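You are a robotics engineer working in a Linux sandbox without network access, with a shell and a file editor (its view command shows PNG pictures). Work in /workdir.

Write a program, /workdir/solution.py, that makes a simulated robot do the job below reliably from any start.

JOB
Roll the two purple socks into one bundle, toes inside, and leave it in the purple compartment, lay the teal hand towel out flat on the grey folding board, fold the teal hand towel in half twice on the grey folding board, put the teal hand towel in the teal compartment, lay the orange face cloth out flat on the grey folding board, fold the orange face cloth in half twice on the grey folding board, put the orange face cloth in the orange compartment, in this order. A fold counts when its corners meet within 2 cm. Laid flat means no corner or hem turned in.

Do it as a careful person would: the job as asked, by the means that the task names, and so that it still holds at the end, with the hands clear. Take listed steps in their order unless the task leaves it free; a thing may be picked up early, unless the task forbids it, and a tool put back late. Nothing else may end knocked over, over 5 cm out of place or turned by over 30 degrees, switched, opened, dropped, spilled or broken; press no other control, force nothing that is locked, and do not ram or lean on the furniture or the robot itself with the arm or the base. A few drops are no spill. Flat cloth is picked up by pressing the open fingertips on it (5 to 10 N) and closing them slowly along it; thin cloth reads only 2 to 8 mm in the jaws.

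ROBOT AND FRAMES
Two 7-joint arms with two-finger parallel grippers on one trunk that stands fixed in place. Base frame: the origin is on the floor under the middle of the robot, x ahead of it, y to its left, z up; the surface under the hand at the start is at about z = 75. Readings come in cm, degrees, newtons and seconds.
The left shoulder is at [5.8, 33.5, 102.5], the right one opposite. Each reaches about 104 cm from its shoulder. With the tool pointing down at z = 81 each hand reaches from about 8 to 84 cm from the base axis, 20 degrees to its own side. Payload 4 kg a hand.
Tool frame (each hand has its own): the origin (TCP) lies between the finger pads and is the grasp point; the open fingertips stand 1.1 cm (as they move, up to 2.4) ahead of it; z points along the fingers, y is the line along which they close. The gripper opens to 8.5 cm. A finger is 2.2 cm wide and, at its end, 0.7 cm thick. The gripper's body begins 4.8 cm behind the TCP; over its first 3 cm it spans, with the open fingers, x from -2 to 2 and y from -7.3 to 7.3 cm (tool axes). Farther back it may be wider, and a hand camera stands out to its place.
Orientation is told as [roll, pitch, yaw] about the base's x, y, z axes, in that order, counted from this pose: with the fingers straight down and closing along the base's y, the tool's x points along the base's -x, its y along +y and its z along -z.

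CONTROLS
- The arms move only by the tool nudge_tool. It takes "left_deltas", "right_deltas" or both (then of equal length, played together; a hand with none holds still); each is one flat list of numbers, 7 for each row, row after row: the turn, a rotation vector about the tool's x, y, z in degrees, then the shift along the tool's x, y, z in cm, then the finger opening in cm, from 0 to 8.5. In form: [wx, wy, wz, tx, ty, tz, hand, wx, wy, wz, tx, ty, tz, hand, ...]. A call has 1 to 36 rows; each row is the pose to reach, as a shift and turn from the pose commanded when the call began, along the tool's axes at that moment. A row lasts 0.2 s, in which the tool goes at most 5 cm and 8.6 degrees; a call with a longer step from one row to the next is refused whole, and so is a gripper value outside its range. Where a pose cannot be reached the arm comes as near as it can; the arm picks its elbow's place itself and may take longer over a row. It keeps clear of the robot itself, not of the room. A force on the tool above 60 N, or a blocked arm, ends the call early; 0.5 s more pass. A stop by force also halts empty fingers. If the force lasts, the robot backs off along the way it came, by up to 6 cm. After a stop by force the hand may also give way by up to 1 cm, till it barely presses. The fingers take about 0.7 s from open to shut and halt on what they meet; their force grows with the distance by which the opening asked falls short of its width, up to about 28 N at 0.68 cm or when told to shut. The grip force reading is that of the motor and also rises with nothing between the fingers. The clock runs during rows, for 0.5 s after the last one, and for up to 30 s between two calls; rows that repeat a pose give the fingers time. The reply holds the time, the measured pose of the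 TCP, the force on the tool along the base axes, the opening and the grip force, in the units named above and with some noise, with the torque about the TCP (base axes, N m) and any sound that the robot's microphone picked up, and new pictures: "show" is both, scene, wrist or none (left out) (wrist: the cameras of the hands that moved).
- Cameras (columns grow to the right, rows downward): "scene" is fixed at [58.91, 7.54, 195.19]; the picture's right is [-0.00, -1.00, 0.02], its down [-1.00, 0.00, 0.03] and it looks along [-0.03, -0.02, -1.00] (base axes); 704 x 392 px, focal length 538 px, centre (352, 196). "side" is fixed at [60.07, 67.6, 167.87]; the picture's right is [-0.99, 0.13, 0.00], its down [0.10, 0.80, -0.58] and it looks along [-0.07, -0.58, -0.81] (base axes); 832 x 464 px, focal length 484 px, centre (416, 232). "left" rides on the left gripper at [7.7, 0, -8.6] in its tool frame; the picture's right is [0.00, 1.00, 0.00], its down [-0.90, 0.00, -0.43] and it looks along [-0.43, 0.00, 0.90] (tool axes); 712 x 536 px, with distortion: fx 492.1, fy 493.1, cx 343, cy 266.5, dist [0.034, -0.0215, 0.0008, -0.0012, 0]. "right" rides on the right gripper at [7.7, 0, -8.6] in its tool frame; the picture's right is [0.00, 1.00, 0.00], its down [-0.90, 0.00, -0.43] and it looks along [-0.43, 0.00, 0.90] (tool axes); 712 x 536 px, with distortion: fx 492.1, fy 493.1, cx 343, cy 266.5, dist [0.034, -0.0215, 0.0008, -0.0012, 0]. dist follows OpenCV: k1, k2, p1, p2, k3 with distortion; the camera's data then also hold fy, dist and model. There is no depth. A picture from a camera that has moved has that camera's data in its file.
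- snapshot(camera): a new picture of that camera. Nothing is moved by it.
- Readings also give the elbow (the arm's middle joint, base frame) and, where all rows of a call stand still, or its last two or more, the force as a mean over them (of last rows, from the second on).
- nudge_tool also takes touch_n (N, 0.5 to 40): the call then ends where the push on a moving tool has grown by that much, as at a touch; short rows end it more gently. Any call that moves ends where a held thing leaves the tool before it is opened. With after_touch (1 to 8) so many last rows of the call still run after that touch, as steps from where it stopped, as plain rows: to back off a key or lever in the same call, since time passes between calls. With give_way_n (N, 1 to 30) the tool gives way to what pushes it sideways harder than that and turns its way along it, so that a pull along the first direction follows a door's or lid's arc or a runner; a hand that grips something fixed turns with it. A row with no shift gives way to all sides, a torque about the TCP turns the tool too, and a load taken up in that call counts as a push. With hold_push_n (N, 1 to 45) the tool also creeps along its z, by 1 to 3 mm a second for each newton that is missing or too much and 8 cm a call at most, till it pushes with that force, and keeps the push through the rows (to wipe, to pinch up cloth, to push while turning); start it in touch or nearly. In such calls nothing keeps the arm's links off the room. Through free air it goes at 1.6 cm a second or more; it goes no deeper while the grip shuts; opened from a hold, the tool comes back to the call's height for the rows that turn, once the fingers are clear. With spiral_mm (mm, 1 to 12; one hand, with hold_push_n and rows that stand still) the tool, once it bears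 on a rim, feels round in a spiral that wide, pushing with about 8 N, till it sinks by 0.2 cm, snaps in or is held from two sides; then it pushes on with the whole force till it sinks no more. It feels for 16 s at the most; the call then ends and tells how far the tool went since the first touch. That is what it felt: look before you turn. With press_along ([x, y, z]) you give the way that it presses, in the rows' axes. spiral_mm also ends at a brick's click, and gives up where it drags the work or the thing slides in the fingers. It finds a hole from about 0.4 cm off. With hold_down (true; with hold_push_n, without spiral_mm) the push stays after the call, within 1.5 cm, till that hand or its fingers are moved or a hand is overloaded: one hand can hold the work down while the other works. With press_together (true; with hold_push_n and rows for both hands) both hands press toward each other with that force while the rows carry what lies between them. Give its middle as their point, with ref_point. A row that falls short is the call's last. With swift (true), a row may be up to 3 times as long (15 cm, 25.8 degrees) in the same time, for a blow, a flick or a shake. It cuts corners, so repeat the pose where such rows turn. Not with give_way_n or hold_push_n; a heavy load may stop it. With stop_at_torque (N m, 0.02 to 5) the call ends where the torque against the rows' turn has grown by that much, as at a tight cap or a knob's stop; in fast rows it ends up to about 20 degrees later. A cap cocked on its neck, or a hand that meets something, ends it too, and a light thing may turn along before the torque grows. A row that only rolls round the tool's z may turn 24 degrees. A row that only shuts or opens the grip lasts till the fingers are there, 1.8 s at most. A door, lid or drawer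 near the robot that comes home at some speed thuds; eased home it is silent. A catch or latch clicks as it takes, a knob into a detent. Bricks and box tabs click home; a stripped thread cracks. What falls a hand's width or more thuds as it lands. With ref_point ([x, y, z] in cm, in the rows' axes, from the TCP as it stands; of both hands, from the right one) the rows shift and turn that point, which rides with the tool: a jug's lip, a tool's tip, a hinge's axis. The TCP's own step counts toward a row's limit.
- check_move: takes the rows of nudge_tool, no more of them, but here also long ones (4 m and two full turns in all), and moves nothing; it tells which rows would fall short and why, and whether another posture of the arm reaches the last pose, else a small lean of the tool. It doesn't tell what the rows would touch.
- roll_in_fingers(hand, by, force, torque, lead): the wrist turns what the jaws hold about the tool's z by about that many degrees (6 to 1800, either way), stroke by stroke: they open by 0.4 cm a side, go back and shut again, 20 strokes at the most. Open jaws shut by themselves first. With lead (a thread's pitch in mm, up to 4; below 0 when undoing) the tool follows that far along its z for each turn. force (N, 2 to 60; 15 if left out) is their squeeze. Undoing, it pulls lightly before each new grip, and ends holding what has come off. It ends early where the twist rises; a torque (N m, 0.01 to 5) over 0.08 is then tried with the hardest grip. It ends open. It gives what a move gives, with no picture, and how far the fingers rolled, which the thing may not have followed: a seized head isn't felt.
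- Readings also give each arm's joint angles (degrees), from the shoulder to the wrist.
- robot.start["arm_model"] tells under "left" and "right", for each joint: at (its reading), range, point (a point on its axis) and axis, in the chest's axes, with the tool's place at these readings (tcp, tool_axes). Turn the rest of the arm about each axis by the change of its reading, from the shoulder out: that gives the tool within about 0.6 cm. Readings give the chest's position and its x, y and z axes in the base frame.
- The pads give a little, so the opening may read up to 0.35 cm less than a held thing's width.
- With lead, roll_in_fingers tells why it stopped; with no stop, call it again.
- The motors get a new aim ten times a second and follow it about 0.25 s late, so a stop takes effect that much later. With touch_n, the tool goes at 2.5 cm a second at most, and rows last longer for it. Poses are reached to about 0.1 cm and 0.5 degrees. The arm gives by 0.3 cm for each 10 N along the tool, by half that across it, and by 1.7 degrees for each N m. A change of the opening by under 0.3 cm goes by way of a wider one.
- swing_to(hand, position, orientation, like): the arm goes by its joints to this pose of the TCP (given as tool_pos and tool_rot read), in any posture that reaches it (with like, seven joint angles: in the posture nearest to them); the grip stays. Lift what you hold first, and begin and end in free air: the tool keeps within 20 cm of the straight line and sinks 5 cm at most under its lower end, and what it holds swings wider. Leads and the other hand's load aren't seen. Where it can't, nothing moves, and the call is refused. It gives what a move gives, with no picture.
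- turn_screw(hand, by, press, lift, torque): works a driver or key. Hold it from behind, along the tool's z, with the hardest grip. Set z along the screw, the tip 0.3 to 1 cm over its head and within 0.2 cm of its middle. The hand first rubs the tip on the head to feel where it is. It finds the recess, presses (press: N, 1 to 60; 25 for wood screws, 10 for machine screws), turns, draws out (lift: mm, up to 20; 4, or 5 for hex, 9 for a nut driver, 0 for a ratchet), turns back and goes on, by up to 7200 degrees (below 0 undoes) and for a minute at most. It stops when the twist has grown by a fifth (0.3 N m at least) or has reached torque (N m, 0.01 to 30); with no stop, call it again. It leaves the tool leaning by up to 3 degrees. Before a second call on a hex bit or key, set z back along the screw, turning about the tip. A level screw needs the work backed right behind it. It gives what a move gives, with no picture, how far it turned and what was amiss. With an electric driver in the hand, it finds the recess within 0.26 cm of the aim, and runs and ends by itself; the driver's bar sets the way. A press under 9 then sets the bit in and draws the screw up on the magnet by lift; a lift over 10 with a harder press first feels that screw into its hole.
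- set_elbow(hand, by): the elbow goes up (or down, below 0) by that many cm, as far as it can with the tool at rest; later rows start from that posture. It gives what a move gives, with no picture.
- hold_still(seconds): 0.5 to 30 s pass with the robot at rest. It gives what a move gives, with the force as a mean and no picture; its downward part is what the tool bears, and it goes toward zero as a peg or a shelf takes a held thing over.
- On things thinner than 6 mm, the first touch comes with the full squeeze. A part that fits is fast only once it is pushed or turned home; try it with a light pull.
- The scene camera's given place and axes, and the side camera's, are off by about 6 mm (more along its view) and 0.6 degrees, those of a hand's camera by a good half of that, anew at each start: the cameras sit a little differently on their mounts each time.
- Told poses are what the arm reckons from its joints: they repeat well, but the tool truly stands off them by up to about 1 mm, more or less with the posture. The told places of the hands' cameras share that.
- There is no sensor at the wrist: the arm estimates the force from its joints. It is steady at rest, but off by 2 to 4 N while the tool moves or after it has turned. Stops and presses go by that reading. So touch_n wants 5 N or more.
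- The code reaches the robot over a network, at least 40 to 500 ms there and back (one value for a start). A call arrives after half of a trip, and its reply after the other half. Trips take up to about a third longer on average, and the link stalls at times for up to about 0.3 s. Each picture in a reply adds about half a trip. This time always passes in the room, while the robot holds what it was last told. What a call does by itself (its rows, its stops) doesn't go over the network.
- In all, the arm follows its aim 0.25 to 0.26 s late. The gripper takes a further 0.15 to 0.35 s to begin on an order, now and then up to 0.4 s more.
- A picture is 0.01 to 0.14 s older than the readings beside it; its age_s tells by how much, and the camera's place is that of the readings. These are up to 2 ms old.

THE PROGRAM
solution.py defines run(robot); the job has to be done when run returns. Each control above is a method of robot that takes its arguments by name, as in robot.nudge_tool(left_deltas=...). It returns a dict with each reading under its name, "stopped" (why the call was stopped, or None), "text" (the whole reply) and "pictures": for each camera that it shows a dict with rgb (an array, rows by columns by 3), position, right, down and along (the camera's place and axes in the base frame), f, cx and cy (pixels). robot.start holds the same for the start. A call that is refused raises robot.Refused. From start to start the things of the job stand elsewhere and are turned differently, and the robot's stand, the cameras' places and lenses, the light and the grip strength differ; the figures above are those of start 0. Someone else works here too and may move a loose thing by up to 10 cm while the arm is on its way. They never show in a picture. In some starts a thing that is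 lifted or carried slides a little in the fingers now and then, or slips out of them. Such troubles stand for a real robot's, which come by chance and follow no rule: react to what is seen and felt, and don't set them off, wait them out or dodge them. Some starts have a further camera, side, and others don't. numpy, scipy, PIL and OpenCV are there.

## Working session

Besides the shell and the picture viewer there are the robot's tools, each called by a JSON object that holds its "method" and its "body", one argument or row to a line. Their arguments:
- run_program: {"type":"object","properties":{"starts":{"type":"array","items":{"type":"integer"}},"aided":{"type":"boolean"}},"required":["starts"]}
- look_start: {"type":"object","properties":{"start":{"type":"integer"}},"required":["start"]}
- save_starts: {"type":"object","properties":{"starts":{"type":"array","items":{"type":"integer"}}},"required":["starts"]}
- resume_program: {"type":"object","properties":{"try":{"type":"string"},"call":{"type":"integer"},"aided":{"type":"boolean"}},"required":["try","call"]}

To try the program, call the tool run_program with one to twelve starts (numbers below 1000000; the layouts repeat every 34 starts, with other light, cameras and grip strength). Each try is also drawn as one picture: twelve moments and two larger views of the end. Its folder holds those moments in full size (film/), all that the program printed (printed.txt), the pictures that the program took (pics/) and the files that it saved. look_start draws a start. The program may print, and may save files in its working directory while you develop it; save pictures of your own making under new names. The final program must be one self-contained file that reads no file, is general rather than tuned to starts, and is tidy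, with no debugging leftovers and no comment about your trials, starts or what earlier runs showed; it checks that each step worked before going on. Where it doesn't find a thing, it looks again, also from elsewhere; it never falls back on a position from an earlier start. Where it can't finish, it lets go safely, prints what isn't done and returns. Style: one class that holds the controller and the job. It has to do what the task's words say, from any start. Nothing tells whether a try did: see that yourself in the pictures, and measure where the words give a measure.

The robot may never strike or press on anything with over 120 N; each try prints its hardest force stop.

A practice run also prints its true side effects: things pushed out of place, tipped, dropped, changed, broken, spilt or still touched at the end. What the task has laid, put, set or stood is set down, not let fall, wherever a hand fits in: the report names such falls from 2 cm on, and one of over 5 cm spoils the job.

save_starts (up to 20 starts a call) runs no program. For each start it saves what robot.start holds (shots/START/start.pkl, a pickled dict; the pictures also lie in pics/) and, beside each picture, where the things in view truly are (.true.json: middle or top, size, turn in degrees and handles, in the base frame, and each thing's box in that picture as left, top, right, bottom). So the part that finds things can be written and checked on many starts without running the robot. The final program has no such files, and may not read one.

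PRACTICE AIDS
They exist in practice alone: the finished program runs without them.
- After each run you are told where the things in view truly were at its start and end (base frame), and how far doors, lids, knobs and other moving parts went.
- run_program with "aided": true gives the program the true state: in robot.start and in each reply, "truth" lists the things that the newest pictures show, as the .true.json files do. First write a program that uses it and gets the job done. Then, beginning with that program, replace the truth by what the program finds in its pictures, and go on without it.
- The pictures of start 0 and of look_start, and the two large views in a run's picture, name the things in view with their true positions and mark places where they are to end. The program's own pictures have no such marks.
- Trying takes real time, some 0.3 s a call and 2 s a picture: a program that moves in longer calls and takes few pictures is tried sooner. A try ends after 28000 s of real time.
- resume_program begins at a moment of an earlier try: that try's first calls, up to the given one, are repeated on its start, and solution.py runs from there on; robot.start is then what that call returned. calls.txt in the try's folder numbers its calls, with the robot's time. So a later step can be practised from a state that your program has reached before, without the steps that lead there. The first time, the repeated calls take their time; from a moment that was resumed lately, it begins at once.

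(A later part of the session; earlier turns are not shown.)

```bash
cd /workdir/dev; cat e_cloth.py
```

```text
    # Laying a cloth flat

    def cloth(self, colour):
        """The mask of the cloth where it lies on the board, or None."""
        parts = blobs(self.coloured(colour) & AT_BOARD, 40)
        return parts[0] if parts else None

    def corners(self, colour, mask):
        """The pointed places of an outline, each with the chance that it is one of the cloth's own corners.

        An own corner is square, lies far out, has plain cloth behind it and no deep shadow beside it, as a fold has.
        """
        rim, found = outline(mask), []
        creases = GRID[morph(mask, cv2.MORPH_ERODE, 0.5) & (self.crease > 0.3)]
        unseen = GRID[morph(mask, cv2.MORPH_DILATE, 0.3) & ~(self.seen & AT_BOARD)]
        tangent, light = np.roll(rim, -4, 0) - np.roll(rim, 4, 0), ndimage.gaussian_filter(self.plan.mean(-1), 0.7)
        outward = np.cross(tangent / (np.linalg.norm(tangent, axis=1)[:, None] + 1e-9), UP)
        shade = light[cell(rim + 0.2 * outward)] - light[cell(rim + 0.9 * outward)]
        ahead, behind = np.roll(rim, -18, 0) - rim, np.roll(rim, 18, 0) - rim
        angles = np.degrees(np.arctan2(np.cross(ahead, behind)[:, 2], (ahead * behind).sum(1))) % 360
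        middle = GRID[mask].mean(0)
        for i in np.flatnonzero((angles == ndimage.minimum_filter1d(angles, 31, mode='wrap')) & (angles < 140)):
            around, beside = np.roll(rim, -i, 0) - rim[i], np.roll(shade, -i)
            edges = [unit(around[s * 28] - around[s * 6]) for s in (1, -1)]
            spread, point = (abs(wrap(heading(a) - heading(b))) for a, b in (edges, around[[5, -5]]))
            plain = np.sort(np.r_[np.linalg.norm(creases - rim[i], axis=1), [6.0] * 9])[8]
            cut = (np.linalg.norm(unseen - rim[i], axis=1) < 1.5).any()
            odds = (0.86 + 0.56 * min(plain, 3.5) + 5.5 * length(rim[i] - middle) / np.hypot(*CLOTH_SIZE[colour]) - 1.3 * cut
                    - 0.011 * abs(spread - 86) - 0.035 * point - 1.8 * (np.median(beside[12:42]) + np.median(beside[-42:-12])))
            found.append({'index': i, 'place': rim[i], 'inward': unit(edges[0] + edges[1]), 'plain': plain, 'held': False,
                          'hems': [heading(around[s * 50] - around[s * 6]) for s in (1, -1)], 'merit': 1 / (1 + np.exp(-odds))})
        return found

    def fetch(self, colour):
        """Lift the cloth out of the tray, or from where it lies, and trail it onto the board."""
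        sorter = np.mean(list(self.bins.values()), (0, 1))
        places = [vec(0, -41 * np.sign(sorter[1]), 0), vec(0, sorter[1], 0), vec(-16, 12, 0), vec(-16, -12, 0)]
        for attempt in range(6):
            place = self.search(colour, places)
            if place is None:
                continue
            hand = self.nearer_hand(place)
            self.look_at(hand, place + vec(0, 6 * SIDE[hand], 0), 0.5, 34)
            parts = [m for m in blobs(self.loose(colour), 40) if length(GRID[m].mean(0) - place) < 15]
            if not parts:
                continue
            depth = ndimage.distance_transform_edt(parts[0]) * CELL
            points = GRID[depth >= min(2.6 + 0.5 * attempt, depth.max())]
            toward = vec(-1, SIDE[hand], 0) if length(place - sorter) < 20 else -at(np.sign(points.mean(0)), 0)
            grip = Grip(at(points[np.argmax(points @ toward)], FLOOR + 0.6), attitude(90 * SIDE[hand]), 4.0)
            if self.pinch({hand: grip}):
                self.trail(hand, colour)
                return
            self.let_go([hand])
        raise GaveUp(f'the {colour} cloth could not be found and picked up')

    def trail(self, hand, colour):
        """Let the cloth hang from one hand, then lay it across the board, low end first."""
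        other = HANDS[hand == 'left']
        self.travel({other: self.park(other)})
        hang, side = np.hypot(*CLOTH_SIZE[colour]) - 4, SIDE[hand]
        axes, start = attitude(90 * side, 20, -90 * side), self.tip(hand)
        end = min(hang / 2 - 1, 17.0)
        path = [at(start, max(start[2], 18)), vec(np.clip(start[0], -7, -2), start[1], hang), vec(-2, (end - hang + 5) * side, hang + 1)]
        laying = [vec(-2, (end - hang + 7) * side, hang - 6), vec(-2, (end - 6) * side, 7), vec(-2, end * side, 0.5 + self.bulk([hand]))]
        self.move({hand: [self.fit(hand, p, axes) for p in path] + [(), ()] + [self.fit(hand, p, axes) for p in laying]})
        self.last_held, self.missed = [self.tip(hand)], []
        self.let_go([hand], 4.0)

    def bulk(self, hands):
        """How high the fingertips stay over the board so as not to press on the cloth that they hold."""
        return float(np.clip(2 * max(self.state[h + '_opening'] for h in hands), 0.8, 2.2))

    def misses(self, place):
        return sum(length(place - p) < 4 for p in self.missed)

    def pick_pair(self, colour, mask):
        """Two corners by which to hang the cloth, at best the ends of a long edge; and whether that edge lies free."""
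        rim, (long, short) = outline(mask), CLOTH_SIZE[colour]
        corners = [c for c in self.corners(colour, mask) if -MAT[0] - 3 < c['place'][0] < MAT[0] + 1]
        nearly_flat = area(mask) > 0.78 * long * short
        for place in self.last_held if corners and not nearly_flat else []:
            corner = min(corners, key=lambda c: length(c['place'] - place) - 3 * c['merit'])
            corner['held'] |= length(corner['place'] - place) < 7
        curtain = len(self.last_held) == 2
        diagonal = curtain and length(self.last_held[0] - self.last_held[1]) > long - 2
        best = (-np.inf, None)
        for one in corners:
            for other in corners:
                chord = other['place'] - one['place']
                span, along = length(chord), unit(chord)
                arc = np.roll(rim, -one['index'], 0)[:(other['index'] - one['index']) % len(rim)]
                if length(chord + 4.2 * (other['inward'] - one['inward'])) < 14 or 2 * len(arc) > len(rim):
                    continue
                misfit, held = abs(0.1 * len(arc) - long), one['held'] + other['held']
                edge = misfit < 4 and np.abs(np.cross(arc - one['place'], along)[:, 2]).max() < 4.5
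                score = (0, 0.6 * diagonal, -4)[held] - 0.14 * min(misfit, 15) - 2.5 * np.clip(span - long - nearly_flat, 0, 2)
                score += 2.3 * curtain * along[1] ** 2 - 0.9 * (long > short + 5 and abs(span - short) < 2.5)
                for corner, course in ((one, heading(chord)), (other, heading(-chord))):
                    score += 3 * corner['merit'] - 0.03 * min([45] + [abs(wrap(hem - course)) for hem in corner['hems']])
                    score -= 1.5 * self.misses(corner['place']) + 0.25 * nearly_flat * max(4.5 - corner['plain'], 0)
                if score > best[0]:
                    best = score, (one, other, edge)
        return best[1]

    def lay_line(self, colour):
        """How far to the left of the board's middle a cloth is laid: toward the robot's middle, away from the sorter."""
        room = max(MAT[1] - 2 - CLOTH_SIZE[colour][0] / 2, 0)
        return 0.7 * np.clip(self.local(60, 0, 0)[1], -room, room) - 0.9 * np.sign(self.bins[colour][0, 1])

    def spread(self, colour, one, other, edge):
        """Hang the cloth taut between both hands and lay it down like a curtain."""
        long, short = CLOTH_SIZE[colour]
        inward = heading(other['place'] - one['place']) + 90
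        held = dict(zip(HANDS, sorted((one, other), key=lambda c: -c['place'][1])))
        line, grips = heading(held['left']['place'] - held['right']['place']), {}
        for h, corner in held.items():
            yaw, along, misses = line - 90 + 90 * SIDE[h], line + 90 + 90 * SIDE[h], self.misses(corner['place'])
            bend = min((wrap(hem - along) for hem in corner['hems']), key=abs)
            if edge and corner['merit'] > 0.6 and corner['plain'] > 3.5 and abs(bend) < 30 and not misses:
                upright = attitude(yaw + bend, 12, along + bend)
                grips[h] = edge_grip(corner['place'] + 1.6 * way(along + bend), way(inward + bend), upright, 2.5, 0.3, 4)
            else:
                spot = corner['place'] + (4.2 + 0.7 * misses) * corner['inward']
                grips[h] = Grip(at(spot, 0.6), attitude(yaw, 12, along), min(4.8 + 1.5 * misses, 8))
        apart = np.clip(3 * (20 - length(grips['left'].tip - grips['right'].tip)), 0, 18)
        grips = {h: grip._replace(axes=tilt(line + 90 + 90 * SIDE[h], apart) @ grip.axes) for h, grip in grips.items()}

        def carry(*stations, **options):
            return self.move({h: [self.fit(h, centre + SIDE[h] * span / 2 * way(line),
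                                           attitude(line - 90 + 90 * SIDE[h], np.clip(72 - 3 * span, 12, 30), line + 90 + 90 * SIDE[h]))
                                  for centre, line, span in stations] + [()] for h in HANDS}, **options)

        if self.pinch(grips, (colour, self.coloured(colour))):
            self.move({h: [(self.pos(h) + 3 * UP,), (), ()] for h in HANDS}, step=1.5)
        if not all(map(self.holds, HANDS)):
            self.missed += [held[h]['place'] for h in HANDS if not self.holds(h)]
            self.move({h: [(self.pos(h) - np.clip(self.tip(h)[2] - 1.5, 0, 2.5) * self.holds(h) * UP,)] for h in HANDS})
            self.let_go(HANDS, 4.5)
            return
        centre, span = (self.tip('left') + self.tip('right')) / 2, max(length(self.tip('left') - self.tip('right')) - 2, 14)
        hang, v = short - 1.5 if edge else short + 5, self.lay_line(colour)
        high = vec(4, v, hang + 6)
        carry((at(centre, 9), line, span), ((at(centre, 9) + high) / 2, (line + 90) / 2, span), (high, 90, span))
        most = long - 2.5 if edge else np.hypot(long, short) - 5
        if all(map(self.holds, HANDS)) and most > span:
            self.move({h: [(self.pos(h) + vec(0, SIDE[h] * (most - span) / 2, 0),)] for h in HANDS}, step=0.4, touch_n=5, retries=0)
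        span = length(self.tip('left') - self.tip('right'))
        self.note('span', span)
        for h in HANDS:
            if self.holds(h) and not all(map(self.holds, HANDS)):
                self.trail(h, colour)
                return
        nearer, low = np.clip(0.6 * self.local(64, 0, 0)[0], -2.5, 0), self.bulk(HANDS)
        end = (-12.5 if edge else -11.0) + nearer
        profile = ((11.5 + nearer, hang + 5), (11.5 + nearer, hang), (-2.5 + nearer, 9.5), (end + 2, low + 1.9), (end, low))
        carry(*[(vec(u, v, z), 90, min(span - 0.2, 36.3)) for u, z in profile], step=3)
        self.last_held, self.missed = [vec(end, v + SIDE[h] * span / 2, 0) for h in HANDS], []
        self.let_go(HANDS, 3.6, vec(-1.8, 0, 0))

    def lies_flat(self, colour, mask):
        """Whether the cloth shows whole with sharp corners, square to the board, long side across, and all on the board."""
        long, short = CLOTH_SIZE[colour]
        corners, rim = box(mask), outline(mask)
        sides = np.linalg.norm(corners - np.roll(corners, -1, 0), axis=1)
        blunt = []
        for corner in corners:
            around = np.roll(rim, -np.argmin(np.linalg.norm(rim - corner, axis=1)), 0) - corner
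            blunt.append(abs(wrap(heading(around[22]) - heading(around[-22]))))
        self.note('sides', sides, area(mask), np.array(blunt), corners[:, :2].ravel())
        return (area(mask) > 0.955 * long * short and np.abs(sides - (long, short, long, short)).max() < 1.4 and max(blunt) < 112
                and abs(wrap(heading(corners[0] - corners[1]) - 90)) < 12 and corners[:, 0].max() < 15
                and (np.abs(corners[:, :2]) < np.add(MAT, 0.6)).all())

    def flatten(self, colour):
        """Spread the cloth until it lies flat; gives its corners. When it has stopped opening, it is shaken out."""
        shown = []
        for _ in range(40):
            self.look(0.5)
            mask = self.cloth(colour)
            if mask is None:
                self.fetch(colour)
            elif self.lies_flat(colour, mask):
                self.last_held, self.missed = [], []
                return box(mask)
            else:
                shown.append(area(mask) / np.prod(CLOTH_SIZE[colour]))
                stuck = len(shown) > 4 and max(shown[-4:]) < min(1.15 * max(shown[:-4]), 0.7)
                pair = self.pick_pair(colour, mask)
                if pair is None or stuck or len(self.missed) > 3:
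                    shown = []
                    self.shake_out(colour, mask)
                else:
                    self.spread(colour, *pair)
        raise GaveUp(f'the {colour} cloth could not be laid flat')

    def shake_out(self, colour, mask):
        """Lift the cloth by one corner and trail it anew."""
        corners = self.corners(colour, mask) or [{'place': GRID[mask].mean(0), 'inward': 0 * UP, 'merit': 0}]
        corner = max(corners, key=lambda c: c['merit'] - 0.4 * self.misses(c['place']) - 0.1 * max(c['place'][0] - 13, 0))
        misses = self.misses(corner['place'])
        spot = corner['place'] + (4.2 + 0.7 * misses) * corner['inward']
        hand = self.nearer_hand(spot, 0 * UP)
        other = HANDS[hand == 'left']
        self.travel({other: self.park(other)})
        if self.pinch({hand: Grip(at(spot, 0.6), attitude(90 * SIDE[hand]), min(4.8 + 1.5 * misses, 8))}):
            self.trail(hand, colour)
        else:
            self.missed.append(corner['place'])
            self.let_go([hand], 4.5)
```

```bash
cd /workdir/dev; cat f_fold.py
```

```text
    # Folding

    def top_corner(self, mask, corner, outward):
        """The corner of the uppermost layer, bounded by the shadows along its hems, near a corner of the outline."""
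        near = mask & (np.linalg.norm(GRID - corner, axis=-1) < 11)
        crease = ndimage.gaussian_filter(self.crease, 1.0)
        plain = near & (crease < np.median(crease[near]) + 0.27)
        middle = blobs(morph(plain, cv2.MORPH_OPEN, 1.3), 5)
        if not middle:
            return corner - 5 * outward
        points = GRID[ndimage.binary_dilation(middle[0], iterations=12, mask=plain)]
        return points[np.argmax(points @ outward)] + 0.2 * outward

    def layer_corners(self, mask, k, expected, drag):
        """Where the layers' corners lie at the near corner k of a folded cloth, the lowest first.

        The uppermost is seen; the others follow it by their shares in drag, and are bounded by the outline.
        """
        rim, outward = outline(mask), facing(box(mask), k)
        diagonal = unit(outward.sum(0))
        corner = rim[np.argmax(rim @ diagonal)]
        layers = expected + np.outer(drag, self.top_corner(mask, corner, diagonal) - expected[-1])
        for direction in outward:
            reach, out = np.max(rim[np.linalg.norm(rim - corner, axis=1) < 3.0] @ direction), layers @ direction
            bounded = np.minimum(out[:-1], reach + 0.1)
            if reach > out[-1] + 0.7:
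                bounded[np.argmin((reach - out[:-1]) / np.arange(2, len(out) + 1))] = reach - 0.05
            layers[:-1] += np.outer(bounded - out[:-1], direction)
        return layers

    def has_size(self, mask, colour, shares):
        """Whether a mask is an oblong whose sides are about these shares of the cloth's."""
        if mask is None:
            return False
        corners, sides = box(mask), np.multiply(CLOTH_SIZE[colour], shares)
        found = np.linalg.norm(corners - np.roll(corners, -1, 0), axis=1).reshape(2, 2).mean(0)
        return np.abs(found - sides).max() < 3.5 and area(mask) > 0.85 * np.prod(found)

    def turn_over(self, uprights, goals, cant, height, full, gain):
        """Carry the held edges in an arc to their goals and let them down; whether they stayed in the fingers.

        Jaws that read less than full have let some cloth slip through, and go that much farther.
        """
        starts = {h: at(self.tip(h), 0) for h in goals}
        courses = {h: unit(goals[h] - starts[h]) for h in goals}

        def axes(h, share):
            return tilt(heading(courses[h]), -cant * share) @ uprights[h]

        def arc(h, stations):
            chord = goals[h] - starts[h]
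            return [self.fit(h, starts[h] + f * chord + (z * length(chord) / 2 + f * height) * UP, axes(h, f)) for f, z in stations]

        self.move({h: arc(h, ((0.08, 0.3), (0.3, 0.72), (0.55, 0.82), (0.8, 0.52))) for h in goals}, step=2.5)
        self.note('late')
        goals = {h: goals[h] + np.clip(gain * (full - self.state[h + '_opening']), 0, 1.6) * courses[h] for h in goals}
        self.move({h: arc(h, ((0.95, 0.16), (1, 0))) + [()] for h in goals}, step=2.5, show='wrist')
        held = all(map(self.holds, goals))
        self.note('put')
        self.release(courses)
        return held

    def release(self, courses):
        """Open so that the cloth's end falls forward, clear of the front finger, while the rear finger stays in its place."""
        opening, rising = {}, {}
        for h, course in courses.items():
            point = self.pos(h) + 2.0 * course + 0.3 * UP
            opening[h] = [(None, None, self.state[h + '_opening'] + 0.9), ((self.pos(h) + point) / 2, None, 3.2), (point, None, 5.2), (), (), ()]
            swept = point + 2.5 * course
            rising[h] = [(swept,), (swept + 2 * UP,), (swept + 6 * UP,)]
        self.move(opening, step=2.2, show='wrist')
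        self.note('opened')
        self.move(rising, step=2.2)

    def fold_first(self, colour, flat, leads):
        """Bring the two far corners onto the near ones, shifted by their leads; whether both were held all the way."""
        grips, uprights, goals = {}, {}, {}
        for h, lead, (far, near, far_other, near_other) in zip(HANDS, leads, (flat[[3, 0, 2, 1]], flat[[2, 1, 3, 0]])):
            inward, along = unit(near - far), unit(far_other - far)
            uprights[h] = attitude(wrap(heading(inward) - 180) + 90 * SIDE[h], 12, heading(along))
            grips[h] = edge_grip(far + 1.6 * along, inward, uprights[h], 2.8, 0.3, 8)
            goals[h] = near + lead + 1.6 * unit(near_other - near) - 2.9 * inward
        if not self.pinch(grips, (colour, self.coloured(colour))):
            self.let_go(HANDS)
            return False
        self.note('pinched')
        return self.turn_over(uprights, goals, 4, 1.7, 0.44, 6.0)

    def stroke(self, strokes, z):
        """Slide the upper layer along with closed fingertips at height z; strokes: for each hand the corner, its facing and its shift."""
        poses, paths = {h: self.park(h) for h in HANDS}, {}
        for h, (corner, outward, shift) in strokes.items():
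            spot = corner - (3.2 + 4 * (outward @ shift < -0.7 * max(length(shift), 1))) @ outward
            point, axes = self.fit(h, at(spot, z), attitude(90 * SIDE[h], 12 * (len(strokes) - 1), -90 * SIDE[h]))
            poses[h], shift = (point + 4 * UP, axes, 0), shift + 0.3 * unit(shift)
            paths[h] = ([(point + k * UP,) for k in (1.5, 0.5, 0, 0)] + [(point + f * shift,) for f in np.arange(1, 7) / 6]
                        + [(point + shift + k * UP,) for k in (0, 0.5, 1.5, 4.5)])
        if self.travel(poses):
            self.move(paths, step=3.1)

    def true_up(self, colour, pairs, leads):
        """Stroke the halved cloth till its corners meet; gives the pair of corners at each end, or None."""
        drags = [(0, 1), (0, 1)]
        for strokes_left in range(4, -1, -1):
            self.look(1.0, (pairs[0][0] + vec(2, -1.5, 0), pairs[1][0] + vec(2, 1.5, 0)), 36)
            mask = self.cloth(colour)
            if not self.has_size(mask, colour, (1, 0.5)):
                return None
            pairs, strokes = [self.layer_corners(mask, k, pairs[k], drags[k]) for k in (0, 1)], {}
            for k, ((lower, upper), lead) in enumerate(zip(pairs, leads)):
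                if length(lower + lead - upper) > (0.75 if strokes_left > 2 else 1.0):
                    strokes[HANDS[k]] = upper, facing(box(mask), k), lower + lead - upper
            gap, drags = max(map(widest, pairs)), [(0.25 * (h in strokes), 1) for h in HANDS]
            self.note('first', np.array(pairs)[..., :2].ravel(), gap)
            if not strokes or not strokes_left or gap > 6:
                return pairs if gap < 1.9 else None
            self.stroke(strokes, 0.7)

    def fold_second(self, colour, pairs, stay):
        """Bring one end of the halved cloth onto the other (stay: 0 where the left end stays, 1 for the right).

        Gives where the four corners should then lie, or None if the end was not gripped.
        """
        hand, other, half, shown = HANDS[1 - stay], HANDS[stay], box(self.cloth(colour)), self.coloured(colour)
        ends = [pair.mean(0) - 3.0 * facing(half, stay)[0] for pair in pairs]
        inward, moving = unit(ends[stay] - ends[1 - stay]), pairs[1 - stay]
        margin = abs((moving[1] - moving[0]) @ inward) / 2
        depth, upright = 4.2, attitude(wrap(heading(inward) + 90, 150 * SIDE[hand], 180))
        self.travel({other: self.park(other)})
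        if not self.pinch({hand: edge_grip(ends[1 - stay] - margin * inward, inward, upright, depth, 0.8, 14)}, (colour, shown)):
            self.let_go([hand])
            return None
        self.note('pinched')
        self.turn_over({hand: upright}, {hand: ends[stay] - (depth - 0.2 - margin) * inward}, 10, 2.8, 0.68, 3.0)
        skew = (facing(half, 1 - stay) @ (moving[1] - moving[0]) + (-0.3, 1.9)) @ facing(half, stay)
        return np.vstack([pairs[stay], pairs[stay].mean(0) + skew / 2, pairs[stay].mean(0) - skew / 2])

    def view_packet(self, colour, stay, expected, drag, stowed=False):
        """Look at the quartered cloth; gives its own corners and its outline's, or None if it has lost its shape."""
        if stowed:
            self.view_compartment(colour)
        else:
            self.look_at(HANDS[stay], expected[0] + vec(2, -3 * SIDE[HANDS[stay]], 0), 1.6, 36)
        mask = self.contents(colour) if stowed else self.cloth(colour)
        if not self.has_size(mask, colour, (0.5, 0.5)):
            return None
        return Packet(self.layer_corners(mask, stay, expected, drag), box(mask))

    def square_up(self, colour, stay, expected, stowed):
        """Stroke the quartered cloth for as long as that brings its corners closer, now and after the carry; gives it, or None."""
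        shifts = [vec(u, v, 0) for u in np.arange(-3, 3.1, 0.2) for v in np.arange(-3, 3.1, 0.2)]
        drag = (1, 1, 1, 1) if stowed else (0, 0, 1, 1)

        def gap(shift):
            layers = packet.layers + np.outer(STROKE_DRAG, shift)
            return max(widest(layers), 0 if stowed else widest(layers + CARRY_SLIP[colour] @ outward))

        for strokes_left in (3, 2, 1, 0):
            packet = self.view_packet(colour, stay, expected, drag, stowed)
            if packet is None:
                return None
            expected, drag, outward = packet.layers, STROKE_DRAG, facing(packet.rim, stay)
            shift = min(shifts, key=lambda s: gap(s) + 0.1 * length(s))
            if not strokes_left or not 1.4 < gap(0 * UP) < 5 or gap(shift) > gap(0 * UP) - 0.25:
                return packet
            self.stroke({HANDS[stay]: (expected[-1], outward, shift)}, 1.55 + FLOOR * stowed)

    def fold(self, colour, flat, stay):
        """Fold the flat cloth in half twice; gives the packet, or None.

        The inner layer takes the shorter way round the second fold, so the first fold leads by half of that.
        """
        leads = [(-0.4 if k == stay else 0.4, 0.8) @ facing(flat, stay) for k in (0, 1)]
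        if not self.fold_first(colour, flat, leads):
            return None
        pairs = [np.array([corner, corner]) - 0.15 * facing(flat, stay)[0] for corner in flat[:2]]
        for _ in range(3):
            pairs = self.true_up(colour, pairs, leads)
            if pairs is None:
                return None
            expected = self.fold_second(colour, pairs, stay)
            if expected is not None:
                return self.square_up(colour, stay, expected, False)
        return None

    # Putting a cloth away

    def grip_packet(self, colour, stay, packet):
        """Pinch the quartered cloth at its open end; gives it as last seen and the direction into it, or None."""
        hand = HANDS[stay]
        for _ in range(3):
            packet = self.view_packet(colour, stay, packet.layers, (1, 1, 1, 1))
            if packet is None:
                break
            outward, middle = facing(packet.rim, stay), packet.layers.mean(0)
            if self.P['stow'] == 'middle':
                inward = -outward[1]
                edge = 0.54 * packet.rim[stay] + 0.46 * packet.rim[3 - stay]
                upright = attitude(wrap(heading(inward) + 90, 150 * SIDE[hand], 180))
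            else:
                inward = -unit(outward.sum(0))
                edge = middle + np.min((packet.layers - middle) @ inward) * inward
                upright = attitude(heading(inward) + 90 * SIDE[hand])
            on_board = (np.abs(edge - inward)[:2] < np.add(MAT, 0.3)).all()
            self.note('before', dict(packet=packet.rim, edge=edge, on_board=on_board))
            if self.pinch({hand: edge_grip(edge, inward, upright, 7.2, 1.0 if on_board else 0.8, 17)}, (colour, self.coloured(colour)), 8):
                return packet, inward
            self.let_go([hand], 6.0)
        return None

    def stow_cloth(self, colour, stay, packet):
        """Carry the quartered cloth hanging and lay it in its compartment; gives the packet there, or None."""
        hand = HANDS[stay]
        self.check_sorter(colour)
        gripped = self.grip_packet(colour, stay, packet)
        if gripped is None:
            return None
        self.note('pinched')
        (packet, inward), walls, spot, axes = gripped, self.bins[colour], at(self.tip(hand), 0), self.rot(hand)
        tail, square = packet.rim[2 + stay] - spot, facing(walls, stay)
        if self.P['stow'] == 'middle':
            tail = (tail @ inward) * inward
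        hang = length(tail)
        lifting = [at(spot + f * tail, z * hang) for f, z in ((0.02, 0.25), (0.2, 0.6), (0.5, 0.9))] + [at(spot + 0.6 * tail, hang + 6)]
        self.move({hand: [self.fit(hand, p, axes) for p in lifting] + [()]}, step=2.3)
        self.note('hanging')
        twist = turn(UP, wrap(heading(square[0]) - heading(facing(packet.rim, stay)[0])))
        spare = max(length(walls[0] - walls[1]) - length(packet.rim[0] - packet.rim[1]) - 7, 0) / 2
        goal = walls.mean(0) + twist @ (spot - packet.rim.mean(0)) + (0.2, spare) @ square
        tail, axes = twist @ tail, twist @ axes
        laying = ((1, hang + 6 - FLOOR), (1, hang + 0.5), (0.5, 0.75 * hang), (0.22, 0.42 * hang + 1), (0.06, 4.1), (0, 2.8))
        if self.holds(hand):
            self.move({hand: [self.fit(hand, at(goal + f * tail, FLOOR + max(z, 2.8)), axes) for f, z in laying] + [()]}, step=2, show='wrist')
        self.note('put', dict(goal=goal, expected=goal + (packet.rim - spot) @ twist.T))
        self.release({hand: -twist @ inward})
        return self.square_up(colour, stay, packet.layers @ twist.T + CARRY_SLIP[colour] @ square, True)
```

```bash
cd /workdir/dev; cat g_job.py dev.py e14.py; cat build.sh
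```

```text
    # The job

    def put_socks_away(self):
        self.stow_socks(*self.roll_socks(*self.stack_socks()))

    def put_cloth_away(self, colour):
        """Lay a cloth flat, fold it and stow it; begin again whenever its corners are seen too far apart."""
        stay = HANDS.index(self.nearer_hand(self.bins[colour].mean(0)))
        for limit in GAP_LIMITS:
            packet = self.fold(colour, self.flatten(colour), stay)
            if packet and widest(packet.layers) < limit:
                packet = self.stow_cloth(colour, stay, packet)
                if packet and widest(packet.layers) < limit + 0.3:
                    return
        raise GaveUp(f'the {colour} cloth could not be folded and put in its compartment')

    def clear_hands(self):
        """Set down on the board whatever is held and take both hands out of the way."""
        holding = [h for h in HANDS if self.holds(h)]
        if holding:
            self.move({h: [self.fit(h, vec(-4, 10 * SIDE[h], z), self.rot(h)) for z in (max(self.tip(h)[2], 10), 2)] for h in holding})
            self.let_go(holding, 6.0)
        self.travel({h: self.park(h) for h in HANDS})

    def run(self):
        left = ['the purple socks', 'the teal hand towel', 'the orange face cloth']
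        try:
            self.survey()
            self.find_sorter()
            self.put_socks_away()
            left.pop(0)
            for colour in CLOTH_SIZE:
                self.put_cloth_away(colour)
                left.pop(0)
        except Exception as trouble:
            print(f'Stopped: {trouble}. Not done: {", ".join(left)}.')
        if self.bins:
            self.clear_hands()

import time, json, traceback
NAMES = {'teal': 'teal hand towel', 'orange': 'orange face cloth', 'purple': 'purple sock'}
class Dev(Job):
    def __init__(s, robot):
        s.t0 = time.time(); s.f = open('log.txt', 'w'); s.j = open('data.jsonl', 'w'); s.k = 0; s.n = 0; s.tr = {}; s.what = 'purple'; s.fresh = False; s.stage = ''; s.order = [0, 1, 2, 3]
        s.rng = np.random.default_rng(int(abs(robot.start['right_tool_pos'][1] * robot.start['left_tool_pos'][0]) * 100))
        super().__init__(robot)
        s.keep(robot.start)
    def keep(s, r):
        new = {}
        for t in r.get('truth') or []:
            new.setdefault(t['name'] + ('T' if 'top' in t else ''), []).append(t)
        s.tr.update(new)
    def L(s, p): return (np.array(p, float) - s.origin) @ s.axes
    def true(s): return [dict(c=np.round(s.L(t['own_corners']), 2).tolist(), open=t['lies_open'], top=round(t['top_z'] - s.origin[2], 2)) for t in s.tr.get(NAMES[s.what], [])]
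    def log(s, *a):
        with np.printoptions(precision=1, suppress=True, linewidth=250):
            print('[%5.1f %4d #%d]' % (s.state['clock'], time.time() - s.t0, s.n), *a, file=s.f, flush=True)
    def record(s, tag, **kw):
        T = s.true(); print(json.dumps(dict(tag=tag, stage=s.stage, what=s.what, k=s.k, n=s.n, true=T, P=getattr(s, 'P', None), **kw), default=lambda x: np.asarray(x).tolist()), file=s.j, flush=True)
        for t in T: s.log('TRUE', tag, 'd%d' % s.k, np.round(t['c'], 1).tolist(), 'open', t['open'], 'top %.1f' % t['top'])
    def note(s, tag, *a):
        extra = a[0] if a and isinstance(a[0], dict) else {}
        s.log('NOTE', tag, *([] if extra else a))
        if tag == 'first':
            s.record(tag, est=a[0], gap=a[1])
            if s.true(): c = np.array(s.true()[0]['c'])[s.order]; s.log('F1ERR', (c[3] - c[0])[:2], (c[2] - c[1])[:2], 'true', c[[0, 3, 1, 2], :2].ravel())
        if tag in ('put', 'pinched', 'hanging', 'late', 'before', 'opened', 'thin', 'pressed'):
            for c, p in s.state['pictures'].items() if tag != 'before' else []: s.save(s.stage + tag + '_' + c, p['rgb'])
            s.record(tag, tips={h: s.tip(h) for h in HANDS}, opening={h: s.state[h + '_opening'] for h in HANDS}, **extra)
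    def packet_log(s, tag, packet):
        layers = packet and packet.layers; s.record(tag, est=layers, order=s.order, rim=packet and packet.rim)
        s.log(tag.upper(), 'est', None if layers is None else (layers[1:] - layers[0])[:, :2].ravel(), 'gap %.2f' % (9.9 if layers is None else widest(layers)))
        if s.true(): c = np.array(s.true()[0]['c'])[s.order][[1, 2, 3, 0]]; s.log(tag.upper(), 'tru', (c[1:] - c[0])[:, :2].ravel(), 'gap %.2f' % spreadof(c), 'at', c[0])
        return packet
    def view_packet(s, *a): return s.packet_log('stowed' if a[4:] and a[4] else 'packet', super().view_packet(*a))
    def stack_socks(s): s.stage = 'stack'; return super().stack_socks()
    def roll_socks(s, *a): s.stage = 'roll'; return super().roll_socks(*a)
    def stow_socks(s, *a): s.stage = 'sstow'; super().stow_socks(*a); s.log('DONE socks')
    def put_cloth_away(s, colour): s.what = colour; s.log('CLOTH', colour); super().put_cloth_away(colour); s.log('DONE', colour)
    def unwind(s, *a): s.log('UNWIND', a[0]); super().unwind(*a)
    def shake_out(s, *a): s.log('SHAKE'); super().shake_out(*a)
    def fetch(s, colour): s.stage = 'fetch'; s.log('FETCH'); super().fetch(colour); s.stage = 'flat'
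    def flatten(s, colour):
        s.stage = 'flat'; K = super().flatten(colour); s.log('FLAT', colour); s.record('flat', K=K)
        if s.true(): c0 = true_corners(s); s.order = [int(np.argmin(np.linalg.norm(c0 - k, axis=1))) for k in K]
        return K
    def fold_first(s, *a): s.stage = 'f1'; s.P = draw(s); s.log('FOLD', s.P); return super().fold_first(*a)
    def fold_second(s, *a): s.stage = 'f2'; return super().fold_second(*a)
    def stroke(s, strokes, z): s.record('stroke', strokes=strokes, z=z); s.log('STROKE', z, {h: np.round(x[2][:2], 1).tolist() for h, x in strokes.items()}); super().stroke(strokes, z)
    def stow_cloth(s, *a): s.stage = 'stow'; s.log('STOW', s.P['stow']); return super().stow_cloth(*a)
    def call(s, name, **args):
        if time.time() - s.t0 > LIMIT + 300: raise SystemError('practice time limit')
        r = super().call(name, **args); s.n += 1; s.keep(r)
        hs = [h for h in HANDS if h + '_deltas' in args or args.get('hand') == h]
        o = [' .', name[:5], ','.join(k for k in args if not k.endswith('deltas'))]
        for h in hs:
            o += [len(args.get(h + '_deltas', [])) // 7, h[0], s.pos(h), 'F', np.round(r[h + '_force']).astype(int), 'o%.2f' % r[h + '_opening'], 'j', ','.join('%d' % j for j in r[h + '_joint angles'])]
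        s.log(*o)
        for l in r['text'].split('\n'):
            if l and not l.startswith(('stops so far', 'left_', 'right_', 'clock', 'chest', 'left joints', 'right joints', 'taken')): s.log('   !', l[:170])
        return r
    def save(s, tag, rgb, ext='jpg'):
        s.k += 1; cv2.imwrite('d%03d_%s.%s' % (s.k, tag, ext), np.ascontiguousarray(rgb[:, :, ::-1]))
    def save_plan(s, tag, v=0):
        s.ks = int(np.clip((64 - v - 27) / CELL, 0, 1280 - 540)); cv2.imwrite('c%03d.png' % (s.k + 1), np.clip(s.crease * 100, 0, 255).astype('u1')[:, s.ks:s.ks + 540])
        j = int(np.clip((64 - v - 27) / CELL, 0, 1280 - 540))
        s.save(s.stage + tag, (np.clip(np.exp(s.plan) * 128, 1, 255) * s.seen[..., None]).astype('u1')[:, j:j + 540], 'png'); s.record(tag, col=j)
    def look(s, *a, **k): super().look(*a, **k); s.save_plan('look')
    def look_at(s, hand, target, *a, **k): super().look_at(hand, target, *a, **k); s.save_plan('at', target[1])
    def moved(s, *a):
        m = super().moved(*a)
        if m: s.log('MOVED'); s.save_plan('moved', s.tip(a[0][0])[1])
        return m
    def pinch(s, *a, **k):
        ok = super().pinch(*a, **k)
        if not ok:
            s.log('PINCH FAILED')
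            for c, p in s.state['pictures'].items(): s.save('failed_' + c, p['rgb'])
        return ok
    def pick_pair(s, colour, mask):
        p = super().pick_pair(colour, mask)
        if p: s.log('pair', p[0]['place'][:2], '%.2f' % p[0]['merit'], p[0]['held'], p[1]['place'][:2], '%.2f' % p[1]['merit'], p[1]['held'], p[2]); s.record('pair', pair=[p[0]['place'], p[1]['place']], edge=p[2], held=s.last_held, missed=s.missed)
        return p
    def survey(s):
        super().survey()
        b = s.tr.get('grey folding boardT', [None])[0]
        s.log('SURVEY score %.2f' % s.spot_score, 'fit', np.round(s.fitted.x, 2).tolist(), 'rms %.3f' % np.sqrt(np.mean(s.fitted.fun[12:] ** 2)), len(s.fitted.fun))
        if b: s.log('BOARD ERR', np.round(s.L(b['top']), 2).tolist(), round(wrap(b['yaw'] + 90 - heading(s.axes[:, 0])), 2))
    def find_sorter(s):
        super().find_sorter()
        for c, k in s.bins.items(): s.log('BIN', c, k.mean(0)[:2], k[:, :2].ravel())
    def clear(s):
        s.pinch({'left': Grip(vec(0, 10, .3), attitude(0), 5.5), 'right': Grip(vec(7, -10, .3), attitude(0), 5.5)})
        s.move({'left': [(vec(-4, 14, 30), attitude(20, 10, 0)), (vec(-4, 66, 30), attitude(60, 20, 45)), (None, None, 5), (), ()], 'right': [(vec(-6, -18, 26), attitude(0, 10, 0)), (vec(-12, -70, 26), attitude(-30)), (None, None, 5), (), ()]})
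def true_corners(s): return np.array(s.true()[0]['c'])
def spreadof(c): return np.linalg.norm(c[:, None, :2] - c[None, :, :2], axis=-1).max()
LIMIT = 3900
def draw(s):
    s.turn = getattr(s, 'turn', s.rng.integers(5)) + 2
    return dict(stow='middle' if s.turn % 5 < (3 if s.what == 'teal' else 2) else 'corner')
class Full(Dev):
    def tc(s): return true_corners(s)[s.order] * [1, 1, 0]
    def cycle(s, colour):
        K = s.flatten(colour)
        if len(set(s.order)) < 4: s.shake_out(colour, s.cloth(colour)); return
        if time.time() - s.t0 > LIMIT - 200: raise SystemError('done')
        packet = s.fold(colour, K, 1)
        if packet and spreadof(s.tc()) < 3: s.stow_cloth(colour, 1, packet)
def run(robot):
    s = Full(robot)
    try:
        s.survey(); s.find_sorter()
        s.clear(); colour = s.what = 'teal' if s.rng.random() < .72 else 'orange'
        while time.time() - s.t0 < LIMIT - 400: s.cycle(colour)
        s.log('END')
    except Exception: s.log(traceback.format_exc())
#!/bin/bash
cd /workdir/dev; cat a_head.py b_arm.py c_see.py d_socks.py e_cloth.py f_fold.py $( [ -f g_job.py ] && echo g_job.py ) dev.py $@ > ../solution.py
```

```bash
cd /workdir/dev; cat ana31.py; ls -d ../runs/03[5-9]_* ../runs/040_* | awk -F_ '{print $1}' | uniq -c
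```

```text
from ana13 import *
import itertools
def gap(c): return np.linalg.norm(c[:,None,:2]-c[None,:,:2],axis=-1).max()
def rel(c): return (c[1:]-c[0])[:,:2].ravel()
rows=[]
for d,name,E in folds(sys.argv[1]):
    P=[r for r in E if r['tag']=='packet']; S=[r for r in E if r['tag']=='stowed']; pin=[r for r in E if r['tag']=='pinched' and r['stage']=='stow']
    T=lambda r:r['c'][[1,2,3,0]]; e=lambda r:'%.1f'%gap(np.array(r['est'])) if r['est'] else 'non'
    s=name+' '+E[-1]['P']['stow'][0]+' '+' '.join('%.1f/%s'%(gap(T(r)),e(r)) for r in P if r['stage']=='f2') if E[-1]['P'] else name
    if S:
        dd=rel(T(S[0]))-rel(T(P[-1])); s+=' | o%.2f'%pin[-1]['opening']['right']+' b'+f(rel(T(P[-1])))+' d'+f(dd)+' | '+' '.join('%.1f/%s'%(gap(T(r)),e(r)) for r in S)
        rows.append((name[2],E[-1]['P']['stow'][0],dd))
    print(s)
for c,m in itertools.product('to','mc'):
    D=np.array([r[2] for r in rows if r[:2]==(c,m)])
    if len(D): print(c,m,len(D),f(D.mean(0)),f(D.std(0)))
      1 ../runs/035
      1 ../runs/036
      1 ../runs/037
      1 ../runs/038
      1 ../runs/039
     12 ../runs/040
```

```bash
cd /workdir/dev; cat > ana40.py <<'E'
import json,glob,sys,numpy as np
np.set_printoptions(precision=1,suppress=True,linewidth=220)
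rows=[]
for d in sorted(sum([glob.glob('../runs/%s_start*'%b) for b in sys.argv[1:]],[])):
    try: R=[json.loads(l) for l in open(d+'/data.jsonl')]
    except Exception: continue
    for r in R:
        if r['tag'] in('packet','stowed') and r.get('est') and r.get('rim') and r['true']:
            c=np.array(r['true'][0]['c'])[r['order']][[1,2,3,0]][:,:2]; e=np.array(r['est'])[:,:2]; K=np.array(r['rim'])[:,:2]
            fu=K[:2].sum(0)-K[2:].sum(0); fu/=np.linalg.norm(fu); fv=K[[1,2]].sum(0)-K[[0,3]].sum(0); fv/=np.linalg.norm(fv)
            F=np.array([fu,fv]); far=K[3]
            rows.append(dict(d=d[8:],tag=r['tag'],what=r['what'],k=r['k'],stow=(r['P'] or {}).get('stow'),c=c,e=e,K=K,F=F))
            if r['tag']=='stowed':
                g=lambda x:np.linalg.norm(x[:,None]-x,axis=-1).max()
                print(d[8:],r['what'],(r['P'] or {}).get('stow'),r['k'],'gap %.1f est %.1f'%(g(c),g(e)),'tru u',(c-K[2])@fu,'v',(c-K[0])@fv,'| est u',(e-K[2])@fu,'v',(e-K[0])@fv,'sides',np.linalg.norm(K-np.roll(K,-1,0),axis=1))
import pickle; pickle.dump(rows,open('rows40.pkl','wb'))
E
python3 ana40.py 040
```

```text
040_start122 teal middle 28 gap 3.1 est 1.6 tru u [14.  13.3 12.5 12.5] v [17.5 19.1 20.2 20. ] | est u [12.7 11.4 12.1 12.6] v [19.  20.  20.2 19.9] sides [20.1 12.7 19.2 13.3]
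040_start122 teal corner 64 gap 1.3 est 1.8 tru u [11.1 11.  11.2 11.3] v [18.2 18.7 19.4 18.1] | est u [11.3 10.6 12.3 11.4] v [17.7 18.4 18.4 18. ] sides [18.1 11.8 19.7 12.8]
040_start122 teal corner 65 gap 1.4 est 1.7 tru u [11.6 11.5 11.4 11.1] v [18.2 18.7 19.6 18.3] | est u [11.8 10.8 12.5 11.2] v [17.7 18.4 18.4 18.1] sides [18.3 11.2 19.8 12.8]
040_start122 teal middle 92 gap 2.7 est 2.2 tru u [12.2 11.9 11.2 13.2] v [19.5 20.3 21.7 19.9] | est u [12.1 11.2 12.  13.4] v [18.6 19.9 19.9 19.6] sides [19.8 13.3 18.9 11.7]
040_start122 teal middle 93 gap 2.6 est 1.9 tru u [12.9 12.4 11.6 12.5] v [18.3 19.1 20.6 18.7] | est u [12.6 11.3 11.8 12.6] v [17.4 18.9 18.9 18.7] sides [18.8 12.8 18.5 12.8]
040_start122 teal middle 94 gap 2.9 est 2.0 tru u [12.1 12.  11.2 12.9] v [18.8 19.  20.2 17.7] | est u [11.8 10.9 11.7 12.9] v [17.8 17.8 17.8 17.4] sides [17.7 13.  18.4 12.8]
040_start122 teal middle 95 gap 2.7 est 2.0 tru u [13.5 12.9 11.6 12.8] v [19.5 20.  21.5 19.4] | est u [13.8 11.8 12.3 12.9] v [18.5 18.9 19.2 19.2] sides [19.6 13.4 18.5 11.8]
040_start124 teal corner 29 gap 3.4 est 1.7 tru u [10.6 10.9 11.4 12.4] v [18.5 20.8 21.8 20.9] | est u [12.2 11.  12.3 12.4] v [19.4 20.7 20.7 20.4] sides [20.6 12.5 18.6 11.9]
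040_start124 teal middle 57 gap 1.7 est 2.7 tru u [11.1 11.7 12.6 11.6] v [20.1 20.9 20.8 19.5] | est u [10.6 13.  10.8 11.5] v [19.3 20.6 20.3 19.2] sides [20.6 12.8 20.1 12.8]
040_start124 teal middle 58 gap 2.0 est 2.5 tru u [11.  11.8 12.5 11.2] v [20.  20.9 20.6 19.1] | est u [10.6 12.8 10.7 11.2] v [19.3 20.4 20.2 19. ] sides [20.5 12.7 20.1 12.8]
040_start124 teal middle 94 gap 1.6 est 1.6 tru u [13.4 12.3 12.3 12.4] v [18.8 19.9 20.  19.2] | est u [12.3 10.9 12.2 12.5] v [18.6 19.3 19.3 18.9] sides [19.1 12.6 19.8 13.1]
040_start125 teal corner 31 gap 3.5 est 1.3 tru u [ 9.7 10.5 11.7 12.5] v [17.9 20.1 20.8 19.9] | est u [12.2 11.2 11.4 12.4] v [19.2 20.  20.1 19.8] sides [20.  12.4 19.  12. ]
040_start125 teal middle 62 gap 1.4 est 1.2 tru u [12.9 12.4 12.5 12.3] v [19.8 20.6 20.5 19.2] | est u [12.4 11.5 12.7 12.2] v [18.8 19.6 19.6 19.2] sides [19.4 12.4 20.2 12.8]
040_start126 orange corner 26 gap 1.5 est 1.4 tru u [11.7 11.8 12.4 12.5] v [11.9 12.7 12.7 11.4] | est u [12.2 12.2 12.7 12.6] v [11.5 12.3 12.5 11.1] sides [12.6 12.4 11.9 12.2]
040_start126 orange middle 57 gap 2.8 est 1.0 tru u [12.5 11.  11.8 12.1] v [10.  12.5 12.  10.3] | est u [11.6 11.3 12.2 12.1] v [10.3 10.4 10.4 10. ] sides [10.1 12.4 12.9 13.5]
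040_start126 orange corner 86 gap 1.3 est 1.5 tru u [11.7 12.1 12.  12.2] v [11.3 11.7 11.9 10.6] | est u [11.5 12.6 11.9 12.2] v [10.8 11.8 11.7 10.3] sides [11.7 12.2 11.9 12.8]
040_start127 teal middle 26 gap 1.4 est 1.4 tru u [12.1 12.2 12.6 12.9] v [19.2 20.  20.3 18.9] | est u [12.7 11.4 12.  12.7] v [18.7 18.9 18.9 18.7] sides [18.8 12.8 18.9 12.8]
040_start127 teal corner 53 gap 1.3 est 1.5 tru u [11.9 11.8 11.4 12.6] v [19.7 20.1 20.5 20. ] | est u [12.5 11.1 12.3 12.5] v [19.3 20.1 20.1 19.7] sides [19.8 12.6 19.7 12.5]
040_start127 teal middle 88 gap 1.4 est 1.6 tru u [12.5 12.3 12.  12.7] v [20.  20.8 21.  19.8] | est u [12.6 11.4 12.2 12.6] v [18.6 19.7 19.7 19.4] sides [19.6 12.7 18.9 12.2]
040_start128 teal middle 28 gap 1.4 est 1.1 tru u [12.1 12.1 11.9 12.5] v [18.7 19.5 19.6 18.3] | est u [11.6 11.4 12.4 12.5] v [18.6 18.7 18.7 18.3] sides [18.6 12.4 18.7 12.9]
040_start128 teal corner 52 gap 2.3 est 1.5 tru u [10.4 10.6 11.8 11.8] v [19.2 20.3 20.9 20. ] | est u [11.5 10.6 12.1 11.7] v [20.2 20.2 20.2 20.1] sides [20.1 12.  20.2 12.9]
040_start128 teal middle 86 gap 1.7 est 1.1 tru u [12.5 12.  12.  12.5] v [19.6 20.4 21.4 19.8] | est u [11.8 11.4 12.1 12.4] v [19.5 19.9 19.9 19.8] sides [19.8 12.5 18.9 12.6]
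040_start128 teal corner 113 gap 2.1 est 1.4 tru u [10.8 12.  11.7 12.6] v [18.3 18.9 20.3 18.8] | est u [11.8 11.4 12.  12.7] v [18.6 19.4 19.4 18.9] sides [19.  12.8 17.  13. ]
040_start130 teal corner 28 gap 1.8 est 1.4 tru u [11.2 11.1 12.2 12.9] v [18.2 18.9 19.2 18.6] | est u [11.9 11.2 11.6 12.6] v [18.2 18.8 18.8 18.4] sides [18.6 12.6 18.7 12.6]
040_start130 teal corner 29 gap 1.2 est 1.1 tru u [11.4 11.3 12.2 12.4] v [18.2 18.9 19.1 18.7] | est u [12.  11.2 11.3 12. ] v [18.1 18.8 18.9 18.5] sides [18.7 12.2 18.6 12.7]
040_start130 teal middle 61 gap 0.8 est 1.3 tru u [12.5 12.3 12.5 12.4] v [19.7 20.2 20.2 19.4] | est u [12.2 11.2 11.4 12.1] v [19.2 20.1 20.2 19.4] sides [20.3 12.2 19.9 13.5]
040_start130 teal corner 88 gap 2.6 est 1.6 tru u [10.2 11.6 12.1 12.6] v [19.3 20.8 21.  20.1] | est u [11.4 10.7 11.6 12.2] v [19.2 20.3 20.3 19.8] sides [20.  12.3 19.  12.6]
040_start131 orange corner 29 gap 1.8 est 1.7 tru u [11.1 12.5 12.5 12.4] v [11.9 12.9 13.  11.4] | est u [12.5 12.6 11.8 12.4] v [11.4 12.6 13.  11.4] sides [13.1 12.4 11.5 12.2]
040_start131 orange middle 56 gap 2.0 est 1.7 tru u [13.7 12.7 12.4 12.6] v [12.  13.7 13.1 11.8] | est u [12.8 12.  12.8 12.4] v [11.8 13.3 12.6 11.9] sides [13.5 12.5 11.8 11.3]
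040_start131 orange corner 84 gap 1.7 est 1.6 tru u [11.4 11.4 11.7 12.2] v [12.1 12.7 13.3 11.7] | est u [12.2 11.8 12.2 12.2] v [11.6 12.4 13.3 11.7] sides [13.3 11.8 11.5 12.2]
040_start132 orange corner 48 gap 1.9 est 1.9 tru u [12.7 12.  12.  12.9] v [11.1 11.7 11.7 10.1] | est u [12.4 12.3 12.7 12.7] v [10.2 11.9 11.3 10. ] sides [11.7 12.  11.6 12.9]
040_start132 orange middle 75 gap 2.6 est 2.6 tru u [11.7 11.6 12.  12.3] v [11.6 12.7 11.7 10.2] | est u [11.5 12.3 11.2 12.1] v [10.3 11.6 12.4  9.9] sides [11.5 11.9 12.6 12.6]
040_start133 teal middle 30 gap 2.5 est 1.9 tru u [12.5 11.7 12.4 12.1] v [19.2 20.7 21.7 20.3] | est u [11.9 11.6 12.4 12.2] v [19.6 20.8 21.4 20.1] sides [21.4 12.7 19.6 12.2]
040_start133 teal middle 31 gap 2.0 est 1.5 tru u [12.3 11.5 12.3 12. ] v [19.2 20.4 21.2 19.7] | est u [11.6 11.4 12.3 12.2] v [19.5 20.6 20.9 19.5] sides [21.  12.5 19.6 12.2]
040_start133 teal corner 58 gap 1.3 est 1.8 tru u [13.2 12.6 12.1 12.8] v [19.6 20.7 20.3 19.6] | est u [13.1 11.8 13.6 12.8] v [19.  19.7 19.7 19.5] sides [19.6 13.1 19.  13. ]
040_start136 teal middle 27 gap 2.3 est 2.0 tru u [14.1 13.2 13.2 12.3] v [19.5 21.  21.7 19.6] | est u [13.2 12.1 12.  12.1] v [20.  21.5 20.4 19.6] sides [21.6 13.2 18.4 12.5]
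040_start136 teal corner 58 gap 1.9 est 2.3 tru u [11.8 10.5 11.  11.8] v [18.3 19.6 19.7 19.2] | est u [11.6  9.3 10.6 11.5] v [19.3 19.5 19.5 19.1] sides [19.3 11.6 20.  12.5]
040_start136 teal middle 91 gap 1.7 est 1.2 tru u [13.5 12.4 12.7 12.9] v [19.6 21.  20.3 19.5] | est u [12.7 11.6 12.1 12.7] v [19.1 19.8 19.8 19.4] sides [19.7 12.7 19.9 12.6]
```

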